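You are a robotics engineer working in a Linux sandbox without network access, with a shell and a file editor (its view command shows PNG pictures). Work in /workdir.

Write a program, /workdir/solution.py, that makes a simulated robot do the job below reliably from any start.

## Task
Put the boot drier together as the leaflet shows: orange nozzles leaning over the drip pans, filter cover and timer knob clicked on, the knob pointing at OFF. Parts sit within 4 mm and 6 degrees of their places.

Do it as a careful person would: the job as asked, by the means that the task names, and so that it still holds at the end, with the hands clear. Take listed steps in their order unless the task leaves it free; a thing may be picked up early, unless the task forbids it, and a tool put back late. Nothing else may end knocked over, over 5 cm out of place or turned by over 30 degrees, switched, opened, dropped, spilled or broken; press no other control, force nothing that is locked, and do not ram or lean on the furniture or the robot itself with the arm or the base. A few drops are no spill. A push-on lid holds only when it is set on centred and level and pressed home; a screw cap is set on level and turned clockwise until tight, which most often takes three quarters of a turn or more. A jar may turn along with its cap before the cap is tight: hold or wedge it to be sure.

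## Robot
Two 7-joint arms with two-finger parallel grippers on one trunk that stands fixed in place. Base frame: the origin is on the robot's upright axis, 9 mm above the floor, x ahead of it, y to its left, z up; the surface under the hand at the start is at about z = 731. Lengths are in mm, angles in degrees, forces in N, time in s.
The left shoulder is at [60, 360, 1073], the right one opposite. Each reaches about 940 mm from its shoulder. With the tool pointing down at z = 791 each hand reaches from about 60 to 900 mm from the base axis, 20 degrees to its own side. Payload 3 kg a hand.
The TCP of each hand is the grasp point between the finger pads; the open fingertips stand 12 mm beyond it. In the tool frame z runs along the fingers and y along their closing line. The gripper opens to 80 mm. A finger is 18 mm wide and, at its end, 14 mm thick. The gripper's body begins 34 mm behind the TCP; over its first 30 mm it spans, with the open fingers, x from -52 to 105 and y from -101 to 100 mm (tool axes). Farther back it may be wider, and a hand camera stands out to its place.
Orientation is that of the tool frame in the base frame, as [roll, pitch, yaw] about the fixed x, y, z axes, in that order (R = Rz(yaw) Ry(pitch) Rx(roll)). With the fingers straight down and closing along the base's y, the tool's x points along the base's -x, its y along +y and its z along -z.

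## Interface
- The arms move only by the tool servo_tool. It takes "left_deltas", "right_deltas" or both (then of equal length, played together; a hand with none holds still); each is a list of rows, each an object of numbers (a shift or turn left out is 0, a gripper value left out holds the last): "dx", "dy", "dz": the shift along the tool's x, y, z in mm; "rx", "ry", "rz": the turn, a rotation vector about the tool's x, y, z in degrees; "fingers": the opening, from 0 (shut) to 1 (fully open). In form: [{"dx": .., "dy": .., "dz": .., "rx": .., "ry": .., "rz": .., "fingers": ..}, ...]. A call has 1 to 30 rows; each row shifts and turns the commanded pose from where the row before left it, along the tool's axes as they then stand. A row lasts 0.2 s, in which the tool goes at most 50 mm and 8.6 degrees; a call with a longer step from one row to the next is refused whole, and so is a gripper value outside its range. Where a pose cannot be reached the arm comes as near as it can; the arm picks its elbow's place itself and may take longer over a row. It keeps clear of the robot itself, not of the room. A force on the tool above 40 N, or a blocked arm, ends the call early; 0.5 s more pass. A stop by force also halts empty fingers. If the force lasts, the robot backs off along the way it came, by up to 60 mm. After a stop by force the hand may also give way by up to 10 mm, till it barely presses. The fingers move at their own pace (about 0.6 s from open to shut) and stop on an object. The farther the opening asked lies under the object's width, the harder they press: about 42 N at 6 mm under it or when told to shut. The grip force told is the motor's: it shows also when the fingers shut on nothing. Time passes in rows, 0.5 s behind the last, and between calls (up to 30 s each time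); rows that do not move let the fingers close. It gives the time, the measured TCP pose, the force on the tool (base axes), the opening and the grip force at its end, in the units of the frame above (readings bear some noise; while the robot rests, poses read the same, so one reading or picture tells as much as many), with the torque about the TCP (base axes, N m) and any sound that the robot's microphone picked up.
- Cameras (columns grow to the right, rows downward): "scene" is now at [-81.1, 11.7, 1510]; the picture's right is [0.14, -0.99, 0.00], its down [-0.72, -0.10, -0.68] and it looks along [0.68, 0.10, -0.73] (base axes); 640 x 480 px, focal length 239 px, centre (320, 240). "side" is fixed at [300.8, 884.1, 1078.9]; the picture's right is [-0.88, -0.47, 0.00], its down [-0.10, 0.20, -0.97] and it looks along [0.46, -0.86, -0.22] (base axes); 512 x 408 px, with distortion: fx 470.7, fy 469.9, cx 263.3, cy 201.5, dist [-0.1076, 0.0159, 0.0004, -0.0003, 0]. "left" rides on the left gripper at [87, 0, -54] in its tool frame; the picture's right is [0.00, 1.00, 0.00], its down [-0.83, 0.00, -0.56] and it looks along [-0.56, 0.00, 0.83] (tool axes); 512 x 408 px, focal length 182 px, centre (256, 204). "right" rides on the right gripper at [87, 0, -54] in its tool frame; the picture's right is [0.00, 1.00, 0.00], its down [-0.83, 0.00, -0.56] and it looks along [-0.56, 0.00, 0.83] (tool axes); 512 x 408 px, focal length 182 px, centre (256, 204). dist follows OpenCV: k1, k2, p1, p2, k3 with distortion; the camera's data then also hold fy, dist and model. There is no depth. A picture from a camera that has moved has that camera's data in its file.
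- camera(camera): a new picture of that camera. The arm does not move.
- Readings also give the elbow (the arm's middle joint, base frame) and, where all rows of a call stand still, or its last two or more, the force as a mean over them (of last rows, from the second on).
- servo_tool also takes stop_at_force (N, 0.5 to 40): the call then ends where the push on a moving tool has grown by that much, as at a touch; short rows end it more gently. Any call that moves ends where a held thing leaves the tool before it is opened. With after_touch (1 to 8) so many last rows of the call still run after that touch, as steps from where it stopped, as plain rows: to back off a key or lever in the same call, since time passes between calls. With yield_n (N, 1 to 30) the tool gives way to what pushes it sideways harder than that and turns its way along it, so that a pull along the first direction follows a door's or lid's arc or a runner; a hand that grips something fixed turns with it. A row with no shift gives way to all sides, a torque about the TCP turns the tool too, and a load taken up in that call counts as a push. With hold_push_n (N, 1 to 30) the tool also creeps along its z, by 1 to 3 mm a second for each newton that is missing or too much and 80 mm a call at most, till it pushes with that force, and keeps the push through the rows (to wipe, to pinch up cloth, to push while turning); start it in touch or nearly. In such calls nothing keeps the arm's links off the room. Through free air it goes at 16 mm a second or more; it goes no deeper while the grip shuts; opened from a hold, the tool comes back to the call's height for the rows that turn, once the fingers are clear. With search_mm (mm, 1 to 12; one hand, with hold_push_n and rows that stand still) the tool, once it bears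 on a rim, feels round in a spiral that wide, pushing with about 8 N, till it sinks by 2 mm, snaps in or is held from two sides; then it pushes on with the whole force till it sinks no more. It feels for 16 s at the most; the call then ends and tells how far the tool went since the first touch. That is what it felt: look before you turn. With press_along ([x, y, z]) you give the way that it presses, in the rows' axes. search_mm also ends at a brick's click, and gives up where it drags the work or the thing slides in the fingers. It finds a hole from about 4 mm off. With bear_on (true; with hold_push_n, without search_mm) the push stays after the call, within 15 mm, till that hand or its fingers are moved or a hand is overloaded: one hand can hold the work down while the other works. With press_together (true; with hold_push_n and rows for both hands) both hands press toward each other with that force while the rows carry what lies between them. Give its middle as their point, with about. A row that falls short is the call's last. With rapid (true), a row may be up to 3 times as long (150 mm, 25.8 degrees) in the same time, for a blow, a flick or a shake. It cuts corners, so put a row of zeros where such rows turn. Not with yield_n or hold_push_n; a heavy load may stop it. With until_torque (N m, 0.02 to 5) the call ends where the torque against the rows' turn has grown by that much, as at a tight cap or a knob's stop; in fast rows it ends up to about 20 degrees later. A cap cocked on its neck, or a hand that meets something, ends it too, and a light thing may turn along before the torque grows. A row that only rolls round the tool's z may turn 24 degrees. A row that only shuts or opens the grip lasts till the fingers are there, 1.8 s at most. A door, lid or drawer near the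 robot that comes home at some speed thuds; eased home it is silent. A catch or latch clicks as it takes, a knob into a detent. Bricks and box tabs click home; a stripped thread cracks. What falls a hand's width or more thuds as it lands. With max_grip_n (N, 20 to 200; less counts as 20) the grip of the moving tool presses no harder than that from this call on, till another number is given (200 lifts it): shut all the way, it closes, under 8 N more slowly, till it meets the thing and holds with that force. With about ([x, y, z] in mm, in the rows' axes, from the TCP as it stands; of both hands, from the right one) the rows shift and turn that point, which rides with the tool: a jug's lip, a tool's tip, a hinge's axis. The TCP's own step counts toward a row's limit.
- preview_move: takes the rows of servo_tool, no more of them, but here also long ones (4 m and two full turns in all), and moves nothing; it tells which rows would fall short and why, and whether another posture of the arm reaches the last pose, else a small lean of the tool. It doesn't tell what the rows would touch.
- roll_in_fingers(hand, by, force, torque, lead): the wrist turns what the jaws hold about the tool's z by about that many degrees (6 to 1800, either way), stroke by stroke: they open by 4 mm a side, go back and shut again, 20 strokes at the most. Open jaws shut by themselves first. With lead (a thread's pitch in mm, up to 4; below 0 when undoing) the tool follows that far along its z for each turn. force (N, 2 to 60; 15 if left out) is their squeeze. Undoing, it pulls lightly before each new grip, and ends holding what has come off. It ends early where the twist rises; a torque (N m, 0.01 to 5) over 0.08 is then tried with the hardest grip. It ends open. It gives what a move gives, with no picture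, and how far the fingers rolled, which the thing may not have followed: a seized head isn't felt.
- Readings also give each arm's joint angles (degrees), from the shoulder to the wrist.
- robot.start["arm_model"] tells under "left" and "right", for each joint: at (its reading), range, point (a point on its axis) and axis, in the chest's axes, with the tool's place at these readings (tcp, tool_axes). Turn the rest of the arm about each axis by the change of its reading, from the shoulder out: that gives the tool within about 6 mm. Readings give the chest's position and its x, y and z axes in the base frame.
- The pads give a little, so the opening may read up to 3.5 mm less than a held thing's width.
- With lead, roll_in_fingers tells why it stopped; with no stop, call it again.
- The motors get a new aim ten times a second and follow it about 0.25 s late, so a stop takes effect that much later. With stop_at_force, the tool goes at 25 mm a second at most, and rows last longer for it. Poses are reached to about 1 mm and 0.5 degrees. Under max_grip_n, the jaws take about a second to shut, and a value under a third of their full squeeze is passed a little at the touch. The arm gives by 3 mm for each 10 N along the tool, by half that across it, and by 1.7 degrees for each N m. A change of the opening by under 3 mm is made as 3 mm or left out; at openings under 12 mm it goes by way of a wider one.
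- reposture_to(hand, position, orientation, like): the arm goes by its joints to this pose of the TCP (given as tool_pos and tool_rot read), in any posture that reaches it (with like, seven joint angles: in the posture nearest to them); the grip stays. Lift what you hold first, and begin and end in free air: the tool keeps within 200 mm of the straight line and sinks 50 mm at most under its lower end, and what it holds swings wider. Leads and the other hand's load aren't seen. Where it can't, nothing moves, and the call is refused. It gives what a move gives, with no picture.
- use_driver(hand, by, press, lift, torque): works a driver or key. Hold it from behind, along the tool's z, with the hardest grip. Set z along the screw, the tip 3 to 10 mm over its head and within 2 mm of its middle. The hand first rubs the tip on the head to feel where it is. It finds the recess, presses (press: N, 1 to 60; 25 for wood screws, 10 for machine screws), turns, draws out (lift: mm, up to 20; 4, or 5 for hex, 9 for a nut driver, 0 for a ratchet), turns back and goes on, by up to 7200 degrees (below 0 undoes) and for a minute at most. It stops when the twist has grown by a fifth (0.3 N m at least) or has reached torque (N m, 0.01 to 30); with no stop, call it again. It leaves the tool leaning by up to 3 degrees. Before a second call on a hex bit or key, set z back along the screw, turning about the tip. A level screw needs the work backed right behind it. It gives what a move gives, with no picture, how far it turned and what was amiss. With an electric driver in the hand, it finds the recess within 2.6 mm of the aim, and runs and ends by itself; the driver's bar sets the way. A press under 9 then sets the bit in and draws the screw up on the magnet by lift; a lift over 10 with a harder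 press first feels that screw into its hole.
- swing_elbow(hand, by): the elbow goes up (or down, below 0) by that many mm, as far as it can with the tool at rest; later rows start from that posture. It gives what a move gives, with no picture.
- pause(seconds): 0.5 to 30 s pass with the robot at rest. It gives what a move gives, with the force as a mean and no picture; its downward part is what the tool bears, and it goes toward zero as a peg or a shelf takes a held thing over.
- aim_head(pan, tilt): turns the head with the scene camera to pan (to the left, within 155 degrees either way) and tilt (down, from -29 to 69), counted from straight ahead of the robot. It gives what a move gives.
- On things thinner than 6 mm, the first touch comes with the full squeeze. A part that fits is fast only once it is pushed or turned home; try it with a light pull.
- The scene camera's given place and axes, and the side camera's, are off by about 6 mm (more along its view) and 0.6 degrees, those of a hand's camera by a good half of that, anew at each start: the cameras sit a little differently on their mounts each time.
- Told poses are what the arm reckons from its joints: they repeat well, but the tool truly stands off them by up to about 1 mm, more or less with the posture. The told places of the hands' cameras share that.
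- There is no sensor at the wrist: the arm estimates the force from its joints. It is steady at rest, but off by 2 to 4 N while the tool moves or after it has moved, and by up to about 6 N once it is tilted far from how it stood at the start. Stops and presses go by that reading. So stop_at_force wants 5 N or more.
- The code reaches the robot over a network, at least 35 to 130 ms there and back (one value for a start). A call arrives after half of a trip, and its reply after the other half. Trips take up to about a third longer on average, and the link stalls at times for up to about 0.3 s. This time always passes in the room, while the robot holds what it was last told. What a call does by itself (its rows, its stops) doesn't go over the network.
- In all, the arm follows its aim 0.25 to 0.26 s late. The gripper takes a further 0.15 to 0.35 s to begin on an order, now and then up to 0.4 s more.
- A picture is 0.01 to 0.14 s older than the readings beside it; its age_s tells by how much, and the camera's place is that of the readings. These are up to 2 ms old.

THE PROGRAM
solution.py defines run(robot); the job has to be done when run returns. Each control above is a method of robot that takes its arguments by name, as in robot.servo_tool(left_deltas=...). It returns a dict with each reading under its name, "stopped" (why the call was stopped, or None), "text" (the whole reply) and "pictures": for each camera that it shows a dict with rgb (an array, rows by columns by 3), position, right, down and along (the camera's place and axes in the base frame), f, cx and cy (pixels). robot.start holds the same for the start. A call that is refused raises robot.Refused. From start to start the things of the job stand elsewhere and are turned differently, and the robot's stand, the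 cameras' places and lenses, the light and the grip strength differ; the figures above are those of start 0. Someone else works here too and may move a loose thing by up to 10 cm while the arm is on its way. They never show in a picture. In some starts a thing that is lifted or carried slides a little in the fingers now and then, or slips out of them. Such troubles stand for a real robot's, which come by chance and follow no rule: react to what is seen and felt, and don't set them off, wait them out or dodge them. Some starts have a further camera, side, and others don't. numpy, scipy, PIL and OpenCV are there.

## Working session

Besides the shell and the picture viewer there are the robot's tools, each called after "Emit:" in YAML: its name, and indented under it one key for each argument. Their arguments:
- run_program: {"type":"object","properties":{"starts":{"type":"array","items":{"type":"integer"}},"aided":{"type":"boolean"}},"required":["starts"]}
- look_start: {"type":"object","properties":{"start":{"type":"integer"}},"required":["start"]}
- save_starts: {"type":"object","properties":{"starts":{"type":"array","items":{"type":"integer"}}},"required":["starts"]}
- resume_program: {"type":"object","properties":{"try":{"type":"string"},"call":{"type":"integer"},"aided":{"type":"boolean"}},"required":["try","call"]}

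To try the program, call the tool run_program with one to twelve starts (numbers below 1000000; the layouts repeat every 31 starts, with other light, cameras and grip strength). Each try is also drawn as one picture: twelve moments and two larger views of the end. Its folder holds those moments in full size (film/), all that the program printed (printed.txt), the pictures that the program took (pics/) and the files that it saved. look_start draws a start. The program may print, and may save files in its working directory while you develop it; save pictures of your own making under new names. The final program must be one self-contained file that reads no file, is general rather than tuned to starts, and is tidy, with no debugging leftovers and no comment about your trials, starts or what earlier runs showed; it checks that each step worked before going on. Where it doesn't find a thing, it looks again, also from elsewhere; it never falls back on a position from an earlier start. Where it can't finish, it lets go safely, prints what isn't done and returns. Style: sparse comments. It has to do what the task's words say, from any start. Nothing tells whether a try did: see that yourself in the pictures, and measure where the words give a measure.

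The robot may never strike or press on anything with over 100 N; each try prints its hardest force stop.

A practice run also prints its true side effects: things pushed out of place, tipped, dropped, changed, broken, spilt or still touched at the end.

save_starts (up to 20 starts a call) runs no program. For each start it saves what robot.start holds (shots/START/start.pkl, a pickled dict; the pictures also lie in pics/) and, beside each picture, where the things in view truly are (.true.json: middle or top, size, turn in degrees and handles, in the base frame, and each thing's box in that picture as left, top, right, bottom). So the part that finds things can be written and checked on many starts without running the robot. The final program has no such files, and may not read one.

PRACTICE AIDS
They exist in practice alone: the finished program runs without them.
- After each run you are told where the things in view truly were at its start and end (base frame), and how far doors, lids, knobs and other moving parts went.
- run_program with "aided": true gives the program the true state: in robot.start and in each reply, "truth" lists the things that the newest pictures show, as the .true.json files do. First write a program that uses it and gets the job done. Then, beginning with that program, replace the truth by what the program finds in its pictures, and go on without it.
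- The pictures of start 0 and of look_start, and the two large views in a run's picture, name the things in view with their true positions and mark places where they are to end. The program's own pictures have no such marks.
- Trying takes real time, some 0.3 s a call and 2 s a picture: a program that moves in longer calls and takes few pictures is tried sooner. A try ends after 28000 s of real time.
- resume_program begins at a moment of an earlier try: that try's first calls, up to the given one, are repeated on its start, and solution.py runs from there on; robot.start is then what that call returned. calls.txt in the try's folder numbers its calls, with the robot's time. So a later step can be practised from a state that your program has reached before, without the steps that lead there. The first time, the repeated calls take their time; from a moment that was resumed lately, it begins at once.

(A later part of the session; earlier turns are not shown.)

View /workdir/pics/lay0.png

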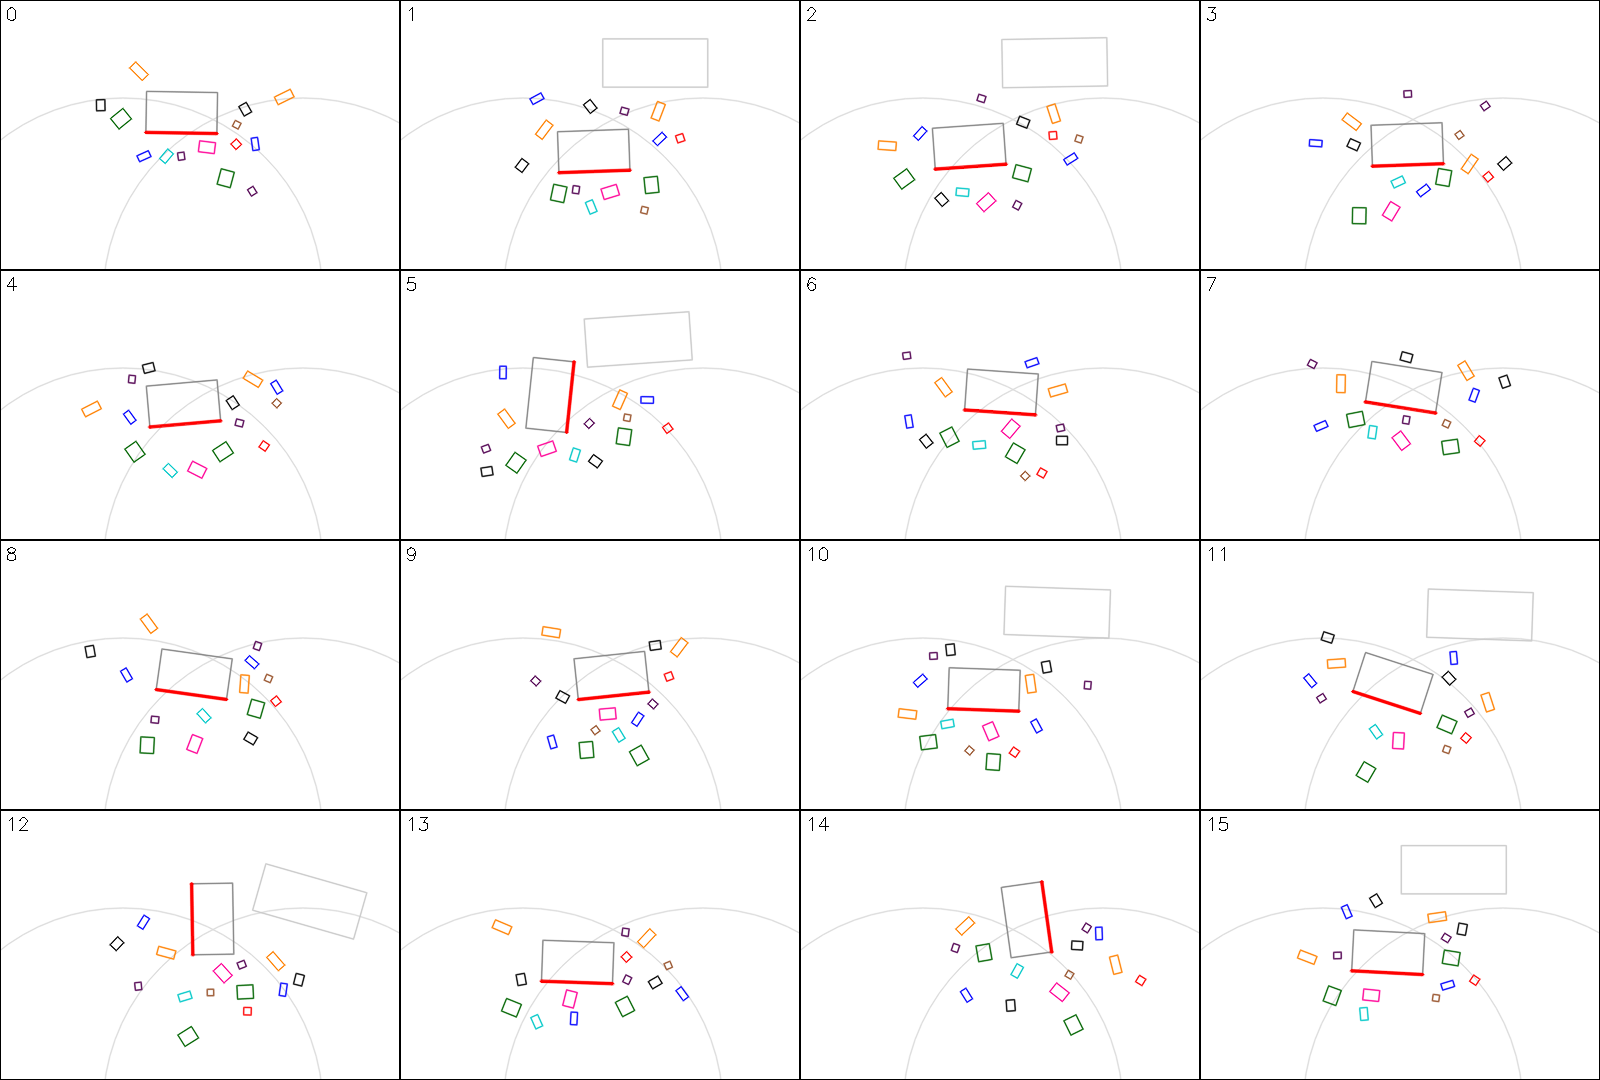

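View /workdir/pics/lay1.png

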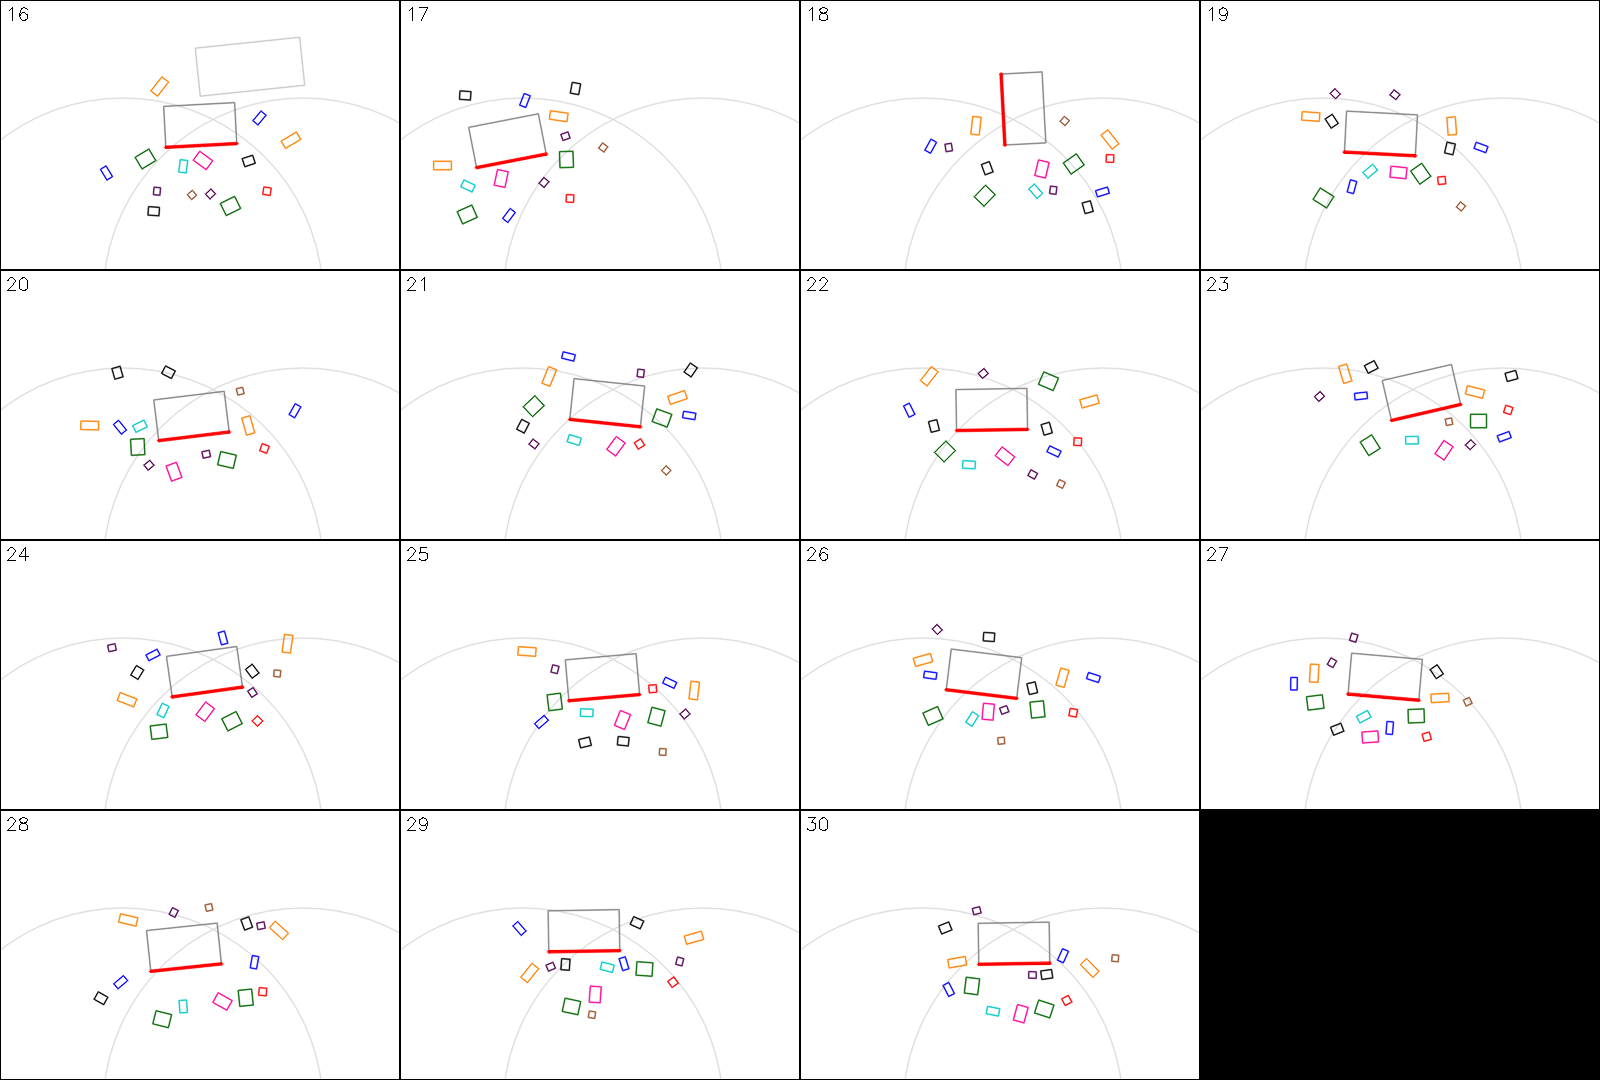

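View /workdir/pics/all_left0.png

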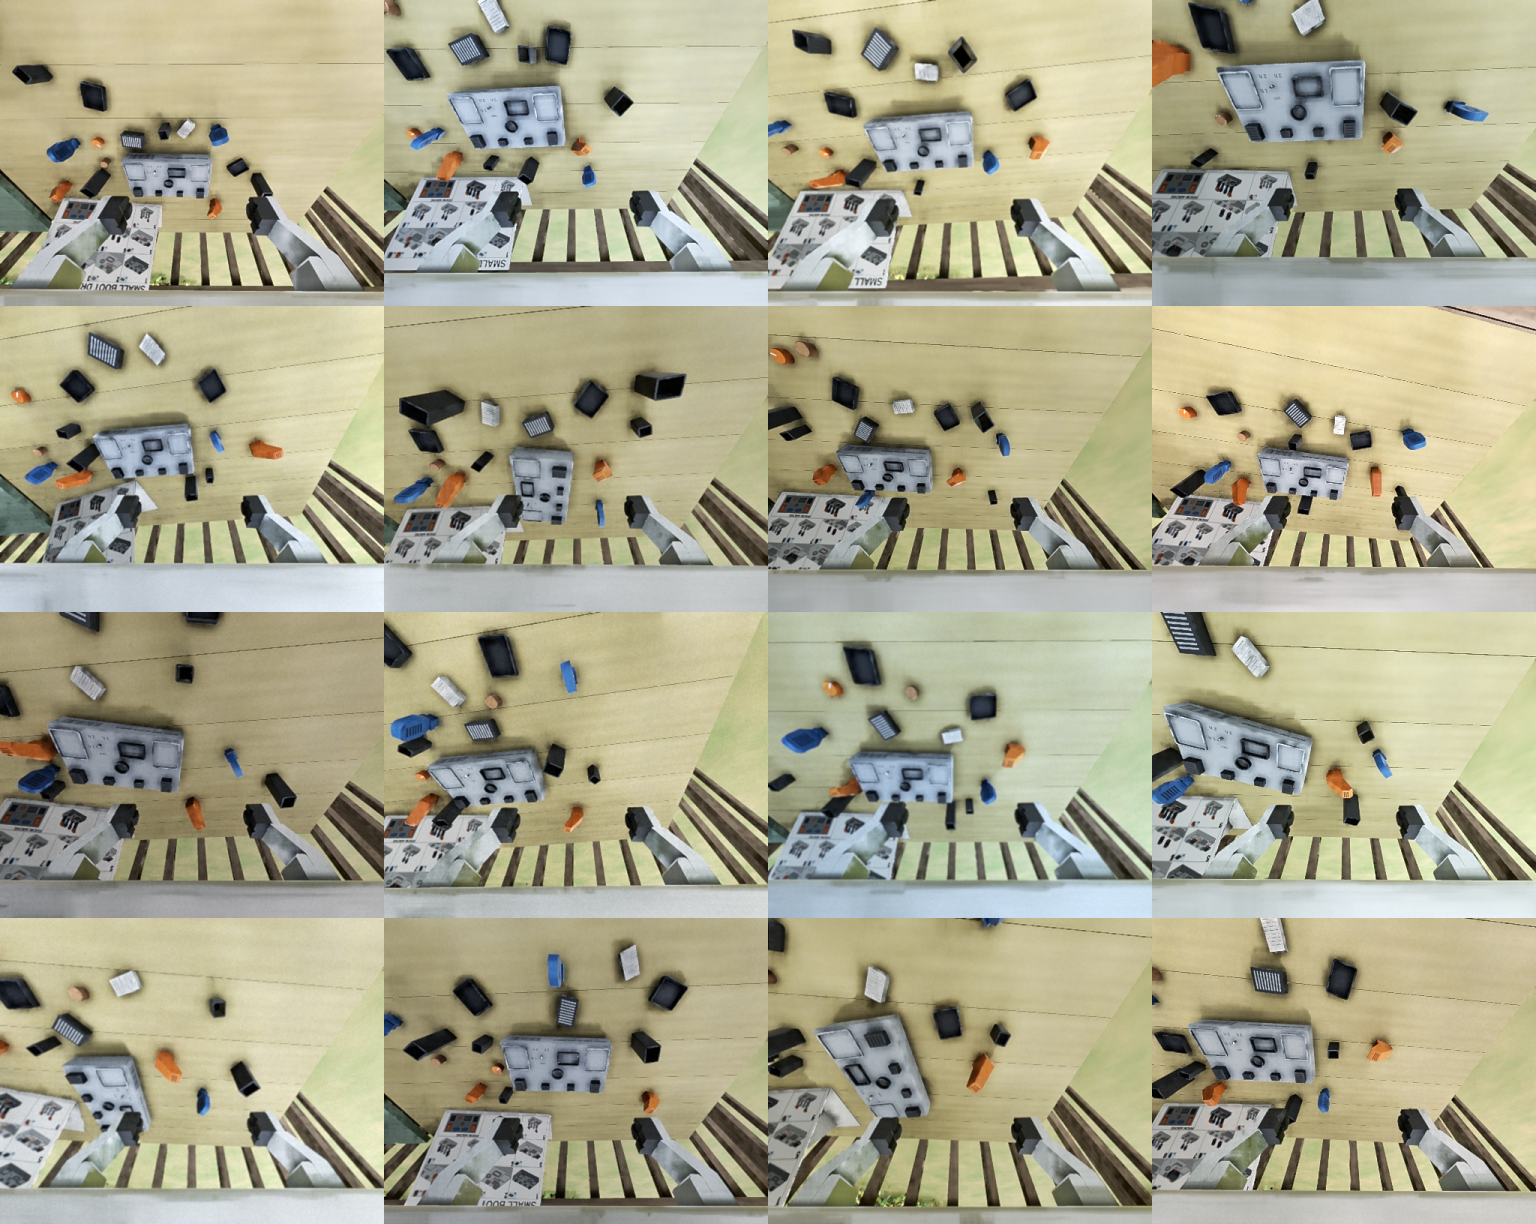

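View /workdir/pics/all_scene1.png

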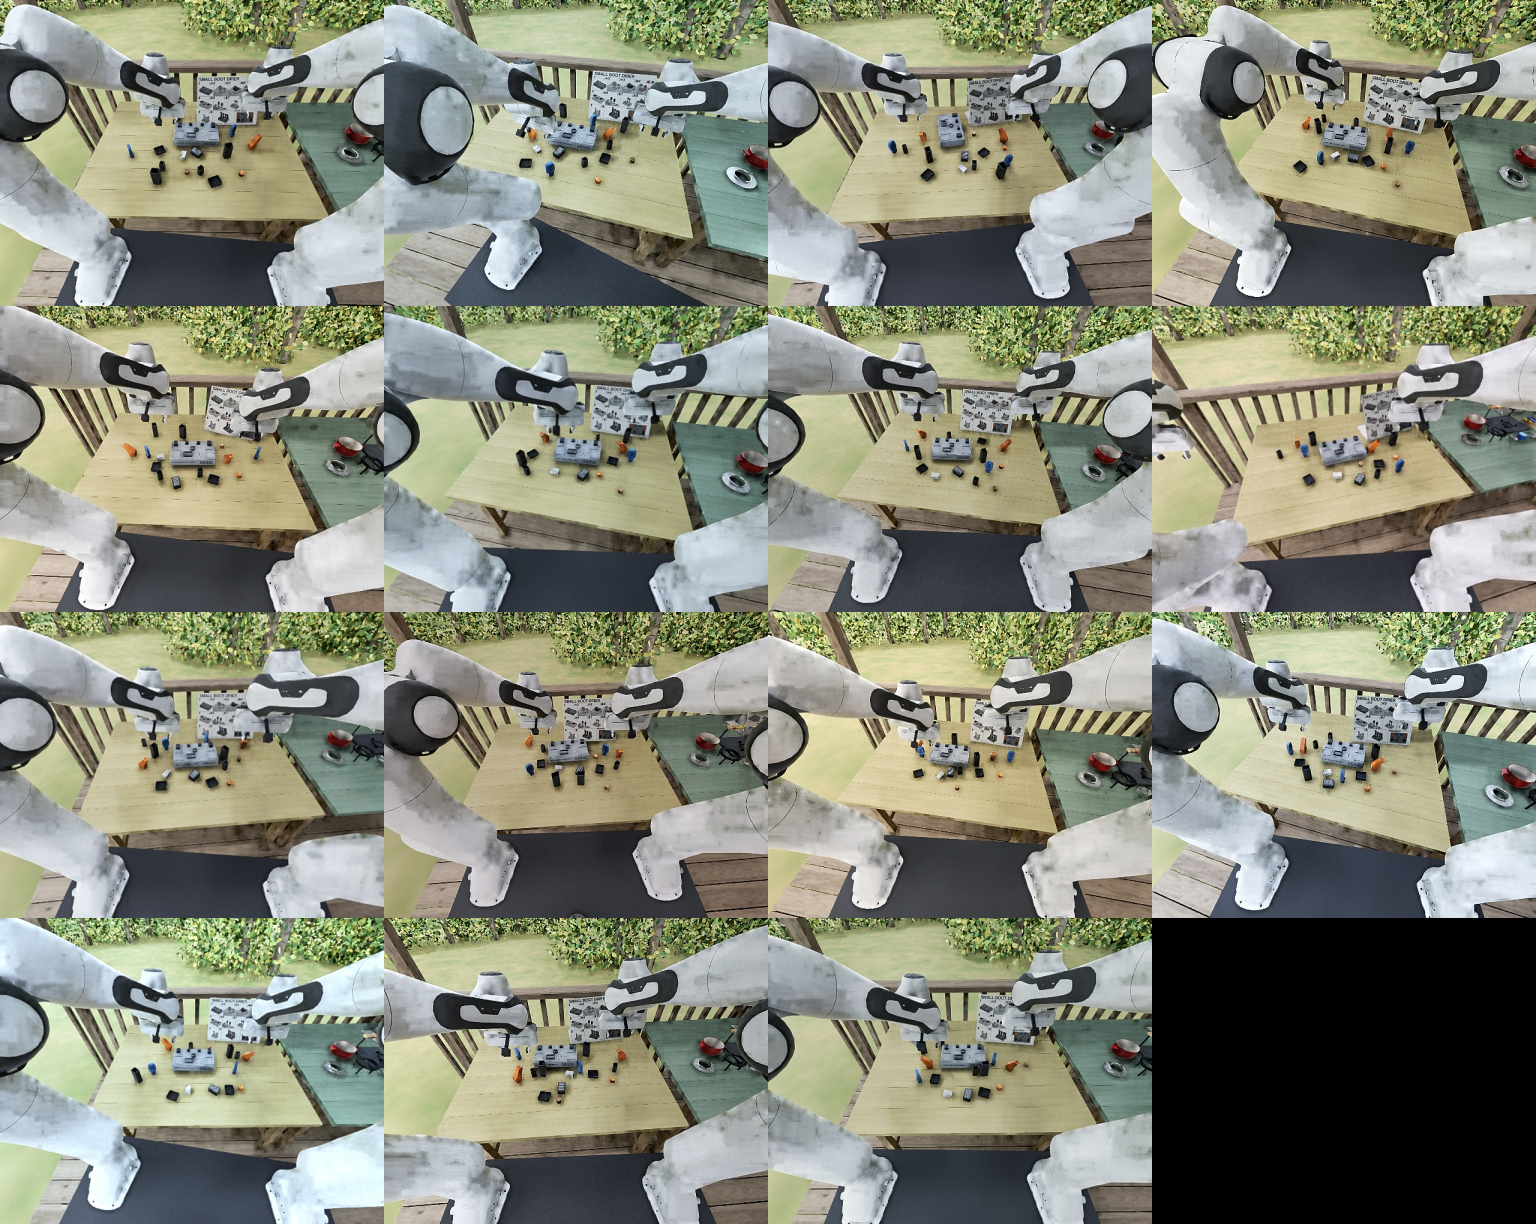

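```bash
cd /workdir; cat > dev/base0.py <<'E'
import numpy as np, pickle, time
from scipy.spatial.transform import Rotation as Rot
CAM=np.array([87.,0,-54]); ALONG=np.array([-0.5622,0,0.827])
def Rz(a): return Rot.from_euler('z',a,degrees=True).as_matrix()
def Ry(a): return Rot.from_euler('y',a,degrees=True).as_matrix()
def Rx(a): return Rot.from_euler('x',a,degrees=True).as_matrix()
DOWN=np.diag([-1.,1,-1])
def ori(yaw,pitch=0): return Rz(yaw)@Ry(-pitch)@DOWN
class Bot:
    def __init__(s,robot):
        s.r=robot; s.last=robot.start; s.log=[]
    def pose(s,h): return np.array(s.last[h+'_tool_pos']),Rot.from_euler('xyz',s.last[h+'_tool_rot'],degrees=True).as_matrix()
    def move(s,h,p,R,fingers=None,step=40,rstep=8,verbose=False,**kw):
        p0,R0=s.pose(h); p=np.array(p,float)
        rv=Rot.from_matrix(R0.T@R).as_rotvec()
        n=int(max(1,np.ceil(np.linalg.norm(p-p0)/step),np.ceil(np.degrees(np.linalg.norm(rv))/rstep)))
        rows=[]
        for i in range(n):
            Ri=R0@Rot.from_rotvec(rv*i/n).as_matrix(); d=Ri.T@(p-p0)/n; w=np.degrees(rv)/n
            rows.append(dict(zip(['dx','dy','dz','rx','ry','rz'],map(float,[*d,*w]))))
            if fingers is not None: rows[-1]['fingers']=fingers/80
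        for i in range(0,n,30):
            s.last=s.r.servo_tool(**{h+'_deltas':rows[i:i+30]},**kw)
            if s.last['stopped']: print('STOP',s.last['stopped']); break
        q,Q=s.pose(h)
        print('move',h,np.round(p,1),'err',np.round(q-p,1),np.round(np.degrees(Rot.from_matrix(Q@R.T).as_rotvec()),2),s.last[h+'_joint angles'],'t',s.last['clock'],'F',s.last[h+'_ft_force'],'w',s.last[h+'_width'],list(s.last['pictures']))
        if verbose: print(s.last['text'])
        return s.last
    def look(s,h,target,dist,yaw,pitch):
        R=ori(yaw,pitch); c=np.array(target)-R@ALONG*dist
        s.move(h,c-R@CAM,R); return s.pic(h)
    def pic(s,h):
        r=s.r.camera(camera=h); s.log.append((h,dict(r),{k:v for k,v in s.last.items() if k!='pictures'})); return r
    def save(s): pickle.dump(s.log,open('log.pkl','wb'))
E
cat dev/base0.py > solution.py; cat >> solution.py <<'E'
def run(robot):
    b=Bot(robot)
    t0=time.process_time(); a=np.random.rand(1000,1000); 
    for i in range(10): np.sin(a)
    print('cpu',time.process_time()-t0)
    print(robot.start['truth'][0])
    b.move('right',[700,-169,1030],ori(0,30),verbose=True)
    r=b.look('right',[975,-169,880],230,0,30); print(r['text'],r.keys())
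    for z,x in((940,1000),(870,968),(810,935)):
        for y in(-290,-169,-50) if z!=870 else (-50,-169,-290):
            b.look('right',[x,y,z],150 if z>820 else 190,0,28 if z>820 else 10)
    b.move('right',[800,-200,1000],ori(0,10))
    b.move('right',[550,-400,1030],ori(0,0))
    b.look('left',[648,77,790],230,0,-34)
    for y in(160,77,-10):
        b.look('left',[640,y,790],170,0,-34)
    b.look('left',[648,77,790],230,0,10)
    b.save()
E
python3 -c "
import time,numpy as np
t0=time.process_time(); a=np.random.rand(1000,1000)
for i in range(10): np.sin(a)
print(time.process_time()-t0)"; df -h /workdir
```

```text
0.13920087900000003
Filesystem      Size  Used Avail Use% Mounted on
/dev/vda        252G  1.5G   80G   2% /
```

Emit:
run_program:
  starts: [1]
  aided: true

```text
start 1: the program ran to its end; ended at 26 s after 33 calls; force stops 0; side effects: none; picture: runs/004_start1/film.png
truly, at the start (base frame, mm): drier unit middle [648.0, 77.0, 779.0], turned -88.0 degrees; boot duct middle [590.0, 364.0, 791.0], turned -127.0 degrees; boot nozzle middle [733.0, 275.0, 789.0], turned -127.0 degrees; glove duct middle [493.0, 148.0, 771.0], turned -8.0 degrees; glove paddle middle [857.0, 304.0, 790.0], turned 118.0 degrees; drip pan middle [478.0, 217.0, 753.0], turned -102.0 degrees; boot duct middle [826.0, 91.0, 791.0], turned 128.0 degrees; boot nozzle middle [807.0, -181.0, 789.0], turned 69.0 degrees; glove duct middle [807.0, -46.0, 771.0], turned -105.0 degrees; glove paddle middle [696.0, -187.0, 790.0], turned -47.0 degrees; drip pan middle [512.0, -154.0, 753.0], turned -84.0 degrees; air filter middle [424.0, 87.0, 755.0], turned 22.0 degrees; cedar block middle [411.0, -126.0, 757.0], turned 77.0 degrees; filter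 cover middle [484.0, 11.0, 758.0], turned -73.0 degrees; timer knob middle [699.0, -269.0, 754.0], turned 18.0 degrees; leaflet middle [1000.0, -169.0, 876.0], turned -90.0 degrees
truly, at the end (base frame, mm): drier unit middle [648.0, 77.0, 779.0], turned -88.0 degrees; boot duct middle [590.0, 364.0, 791.0], turned -127.0 degrees; boot nozzle middle [733.0, 275.0, 789.0], turned -127.0 degrees; glove duct middle [493.0, 148.0, 771.0], turned -8.0 degrees; glove paddle middle [857.0, 304.0, 790.0], turned 118.0 degrees; drip pan middle [478.0, 217.0, 753.0], turned -102.0 degrees; boot duct middle [826.0, 91.0, 791.0], turned 128.0 degrees; boot nozzle middle [807.0, -181.0, 789.0], turned 69.0 degrees; glove duct middle [807.0, -46.0, 771.0], turned -105.0 degrees; glove paddle middle [696.0, -187.0, 790.0], turned -47.0 degrees; drip pan middle [512.0, -154.0, 753.0], turned -84.0 degrees; air filter middle [424.0, 87.0, 755.0], turned 22.0 degrees; cedar block middle [411.0, -126.0, 757.0], turned 77.0 degrees; filter cover middle [484.0, 11.0, 758.0], turned -73.0 degrees; timer knob middle [699.0, -269.0, 754.0], turned 18.0 degrees
]
taken dict_keys(['stopped', 'text', 'taken', 'truth', 'pictures'])
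move right [ 969.5 -290.  1003.1] err [-23.   28.3  -5.4] [ 0.18 -0.7   0.19] [5.2, 72.7, 7.1, 22.3, -11.0, 56.7, 9.1] t 5.3 F [-0.2, 0.3, -0.8] w 80.0 []
move right [ 969.5 -169.  1003.1] err [-23.2 -88.6  -5.2] [ 0.18 -0.7   0.19] [5.4, 72.2, 7.0, 23.2, -11.1, 56.3, 9.5] t 6.1 F [-1.7, 0.7, -0.3] w 80.0 []
move right [ 969.5  -50.  1003.1] err [ -24.3 -200.6   -5.7] [ 0.18 -0.6   0.19] [6.0, 72.6, 7.0, 22.5, -11.3, 56.7, 10.1] t 7.0 F [-1.4, 1.0, 0.5] w 80.0 []
move right [937.5 -50.  933.1] err [   5.  -179.6   57.4] [ 0.09 -0.5   0.15] [8.2, 69.1, 2.7, 29.8, -8.1, 53.0, 11.7] t 7.9 F [-1.0, 1.7, -0.6] w 80.0 []
move right [ 937.5 -169.   933.1] err [ -1.4 -20.   17.5] [ 0.  -0.5  0.1] [11.5, 77.0, 2.0, 21.0, -9.0, 54.3, 14.8] t 9.1 F [-1.9, 1.3, 0.4] w 80.0 []
move right [ 937.5 -290.   933.1] err [-0.2  1.1  1.6] [-0.09  0.2   0.25] [2.8, 63.0, 4.2, 48.8, -8.3, 40.6, 8.5] t 10.8 F [-0.3, 1.9, -1.2] w 80.0 []
move right [ 897.6 -290.   908.1] err [ 1.2  0.1 -0.2] [ 0.1  -0.2  -0.38] [3.3, 71.2, 5.1, 31.1, -6.1, 67.6, 6.7] t 12.0 F [-0.5, -0.8, -0.6] w 80.0 []
move right [ 897.6 -169.   908.1] err [ -1.8 -91.5  -1. ] [-0.  -0.1 -0.3] [6.1, 72.8, 3.4, 28.1, -4.8, 69.1, 8.4] t 13.0 F [-0.8, -0.7, -0.1] w 80.0 []
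move right [897.6 -50.  908.1] err [  -4.2 -199.4   -0.6] [-0.  -0.1 -0.4] [7.1, 76.9, 3.4, 20.7, -4.9, 72.5, 9.1] t 13.8 F [-1.2, -0.5, -1.0] w 80.0 []
move right [ 800. -200. 1000.] err [-0.4 -0.5  0.1] [0.1  0.1  0.22] [14.3, 36.2, -2.3, 79.3, -0.9, 54.9, 12.8] t 15.8 F [-0.5, 0.7, -0.3] w 80.0 []
move right [ 550. -400. 1030.] err [ 0.8 -0.6  0.4] [ 0.1 -0.5  0.3] [3.6, -7.0, -8.3, 133.1, -1.1, 53.4, -4.2] t 18.2 F [-0.2, -0.2, -0.9] w 80.0 []
move left [689.1  77.  926.6] err [-2.8  2.9  4.7] [ 0.  -1.   0.1] [16.8, 67.5, 11.0, 30.6, 2.8, 112.8, 24.3] t 20.3 F [-0.3, 0.5, 0.0] w 80.0 []
move left [681.3 160.  866.6] err [-0.   0.7  0.4] [ 0.   0.2 -0.1] [9.7, 56.8, 9.2, 59.4, 1.7, 97.1, 16.6] t 21.6 F [-1.3, -1.5, 1.5] w 80.0 []
move left [681.3  77.  866.6] err [-0.2  0.2 -0.6] [ 0.08  0.1  -0.16] [16.5, 68.1, 10.7, 39.3, 2.9, 104.8, 23.1] t 22.9 F [-1.4, -0.1, -0.8] w 80.0 []
move left [681.3 -10.  866.6] err [-1.1 68.9 -0.7] [-0.08 -0.2   0.16] [18.7, 74.5, 11.1, 27.4, 3.1, 109.4, 24.9] t 23.7 F [-0.8, 1.4, -0.3] w 80.0 []
move left [582.7  77.  916.8] err [-1.1 -0.3  0.2] [ 0.   0.2 -0.1] [18.5, 16.7, 10.5, 123.9, -14.6, 31.8, 40.2] t 25.9 F [-1.2, -1.3, -0.3] w 80.0 []
```

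```bash
cd /workdir/runs/004_start1; ls . pics film; cut -c1-400 printed.txt | head -60; cat calls.txt | cut -c1-200| head
```

```text
.:
calls.txt
film
film.png
log.pkl
pics
printed.txt
solution.py

film:
00_0s.png
01_0s.png
02_5s.png
03_5s.png
04_11s.png
05_11s.png
06_16s.png
07_16s.png
08_22s.png
09_22s.png
10_26s.png
11_26s.png

pics:
000_left.json
000_left.png
000_right.json
000_right.png
000_scene.json
000_scene.png
000_side.json
000_side.png
003_right.json
003_right.png
006_right.json
006_right.png
008_right.json
008_right.png
010_right.json
010_right.png
012_right.json
012_right.png
014_right.json
014_right.png
017_right.json
017_right.png
019_right.json
019_right.png
021_right.json
021_right.png
023_right.json
023_right.png
028_left.json
028_left.png
031_left.json
031_left.png
033_left.json
033_left.png
035_left.json
035_left.png
037_left.json
037_left.png
cpu 0.11517544299999999
{'name': 'drier unit', 'centre': [648.0, 77.0, 779.0], 'size': [284.0, 164.0, 71.0], 'yaw': -88.0, 'tilt': 0, 'foot_top_z': [744.0, 815.0]}
move right [ 700. -169. 1030.] err [ 0.  -0.1  0.6] [-0.26  0.3   0.15] [15.0, 12.8, 1.5, 117.9, -23.0, 22.3, 35.5] t 1.5 F [-0.7, 0.5, 0.6] w 80.0 []
clock: 1.5
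left_tool_pos: [582.2, 256.7, 1106.3]
left_tool_rot: [179.9, 0.0, 179.9]
left_ft_force: [-1.4, -0.4, 0.9]
left_ft_torque: [0.07, -0.19, -0.03]
left_width: 80.0
left_grasp_force: 0.1
left_joint angles: [4.4, -4.1, 6.7, 118.1, 0.4, 66.0, 10.8]
left_elbow: [118.0, 345.9, 1393.9]
right_tool_pos: [700.0, -169.1, 1030.6]
right_tool_rot: [-179.7, 29.7, -179.7]
right_ft_force: [-0.7, 0.5, 0.6]
right_ft_torque: [-0.18, -0.08, -0.07]
right_width: 80.0
right_grasp_force: 0.0
right_joint angles: [15.0, 12.8, 1.5, 117.9, -23.0, 22.3, 35.5]
right_elbow: [204.9, -319.0, 1363.1]
right joints allow a turn about the tool's z of: [140.0, -260.0]
chest position: [-0.0, -0.2, 1073.0]
chest axes: [[1.0, 0.0, 0.0001], [0.0, 1.0, 0.0], [-0.0001, 0.0, 1.0]]
head pan, tilt: [1.9, 47.6]
move right [ 870.3 -169.   976.8] err [-0.3 -0.6  0.5] [ 0.34 -0.3  -0.4 ] [11.5, 45.0, 3.0, 75.3, -16.8, 31.1, 25.8] t 3.4 F [-1.4, 1.5, -0.2] w 80.0 []
taken dict_keys(['stopped', 'text', 'taken', 'truth', 'pictures'])
move right [ 969.5 -290.  1003.1] err [-23.   28.3  -5.4] [ 0.18 -0.7   0.19] [5.2, 72.7, 7.1, 22.3, -11.0, 56.7, 9.1] t 5.3 F [-0.2, 0.3, -0.8] w 80.0 []
move right [ 969.5 -169.  1003.1] err [-23.2 -88.6  -5.2] [ 0.18 -0.7   0.19] [5.4, 72.2, 7.0, 23.2, -11.1, 56.3, 9.5] t 6.1 F [-1.7, 0.7, -0.3] w 80.0 []
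move right [ 969.5  -50.  1003.1] err [ -24.3 -200.6   -5.7] [ 0.18 -0.6   0.19] [6.0, 72.6, 7.0, 22.5, -11.3, 56.7, 10.1] t 7.0 F [-1.4, 1.0, 0.5] w 80.0 []
move right [937.5 -50.  933.1] err [   5.  -179.6   57.4] [ 0.09 -0.5   0.15] [8.2, 69.1, 2.7, 29.8, -8.1, 53.0, 11.7] t 7.9 F [-1.0, 1.7, -0.6] w 80.0 []
move right [ 937.5 -169.   933.1] err [ -1.4 -20.   17.5] [ 0.  -0.5  0.1] [11.5, 77.0, 2.0, 21.0, -9.0, 54.3, 14.8] t 9.1 F [-1.9, 1.3, 0.4] w 80.0 []
move right [ 937.5 -290.   933.1] err [-0.2  1.1  1.6] [-0.09  0.2   0.25] [2.8, 63.0, 4.2, 48.8, -8.3, 40.6, 8.5] t 10.8 F [-0.3, 1.9, -1.2] w 80.0 []
move right [ 897.6 -290.   908.1] err [ 1.2  0.1 -0.2] [ 0.1  -0.2  -0.38] [3.3, 71.2, 5.1, 31.1, -6.1, 67.6, 6.7] t 12.0 F [-0.5, -0.8, -0.6] w 80.0 []
move right [ 897.6 -169.   908.1] err [ -1.8 -91.5  -1. ] [-0.  -0.1 -0.3] [6.1, 72.8, 3.4, 28.1, -4.8, 69.1, 8.4] t 13.0 F [-0.8, -0.7, -0.1] w 80.0 []
move right [897.6 -50.  908.1] err [  -4.2 -199.4   -0.6] [-0.  -0.1 -0.4] [7.1, 76.9, 3.4, 20.7, -4.9, 72.5, 9.1] t 13.8 F [-1.2, -0.5, -1.0] w 80.0 []
move right [ 800. -200. 1000.] err [-0.4 -0.5  0.1] [0.1  0.1  0.22] [14.3, 36.2, -2.3, 79.3, -0.9, 54.9, 12.8] t 15.8 F [-0.5, 0.7, -0.3] w 80.0 []
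move right [ 550. -400. 1030.] err [ 0.8 -0.6  0.4] [ 0.1 -0.5  0.3] [3.6, -7.0, -8.3, 133.1, -1.1, 53.4, -4.2] t 18.2 F [-0.2, -0.2, -0.9] w 80.0 []
move left [689.1  77.  926.6] err [-2.8  2.9  4.7] [ 0.  -1.   0.1] [16.8, 67.5, 11.0, 30.6, 2.8, 112.8, 24.3] t 20.3 F [-0.3, 0.5, 0.0] w 80.0 []
move left [681.3 160.  866.6] err [-0.   0.7  0.4] [ 0.   0.2 -0.1] [9.7, 56.8, 9.2, 59.4, 1.7, 97.1, 16.6] t 21.6 F [-1.3, -1.5, 1.5] w 80.0 []
move left [681.3  77.  866.6] err [-0.2  0.2 -0.6] [ 0.08  0.1  -0.16] [16.5, 68.1, 10.7, 39.3, 2.9, 104.8, 23.1] t 22.9 F [-1.4, -0.1, -0.8] w 80.0 []
move left [681.3 -10.  866.6] err [-1.1 68.9 -0.7] [-0.08 -0.2   0.16] [18.7, 74.5, 11.1, 27.4, 3.1, 109.4, 24.9] t 23.7 F [-0.8, 1.4, -0.3] w 80.0 []
move left [582.7  77.  916.8] err [-1.1 -0.3  0.2] [ 0.   0.2 -0.1] [18.5, 16.7, 10.5, 123.9, -14.6, 31.8, 40.2] t 25.9 F [-1.2, -1.3, -0.3] w 80.0 []
1 1.5 s servo_tool
2 3.4 s servo_tool
3 3.5 s camera
4 5.3 s servo_tool
5 5.3 s camera
6 6.1 s servo_tool
7 6.2 s camera
8 7.0 s servo_tool
9 7.1 s camera
10 7.9 s servo_tool
```

```bash
cd /workdir; cat > dev/mont.py <<'E'
import sys,cv2,numpy as np
# mont.py out scale cols flip files...
out,sc,cols,flip=sys.argv[1],float(sys.argv[2]),int(sys.argv[3]),int(sys.argv[4])
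ims=[]
for f in sys.argv[5:]:
    crop=None
    if ':' in f: f,c=f.split(':'); crop=list(map(int,c.split(',')))
    i=cv2.imread(f)
    if crop: i=i[crop[1]:crop[3],crop[0]:crop[2]]
    if flip: i=i[::-1,::-1]
    i=cv2.resize(i,None,fx=sc,fy=sc,interpolation=cv2.INTER_CUBIC if sc>1 else cv2.INTER_AREA)
    cv2.putText(i,f.split('/')[-1],(3,12),0,0.4,(0,0,255),1); ims.append(i)
H=max(i.shape[0] for i in ims);W=max(i.shape[1] for i in ims)
ims=[np.pad(i,((0,H-i.shape[0]),(0,W-i.shape[1]),(0,0))) for i in ims]
while len(ims)%cols: ims.append(ims[0]*0)
cv2.imwrite(out,np.vstack([np.hstack(ims[i:i+cols]) for i in range(0,len(ims),cols)]))
E
P=runs/004_start1/pics; python3 dev/mont.py pics/m1.png 3.5 1 1 $P/003_right.png:60,50,460,340;  python3 dev/mont.py pics/m2.png 1.8 2 1 $P/006_right.png $P/014_right.png $P/017_right.png $P/019_right.png; python3 dev/mont.py pics/m3.png 1.8 2 1 $P/028_left.png $P/031_left.png $P/033_left.png $P/037_left.png
```

```text
(no output)
```

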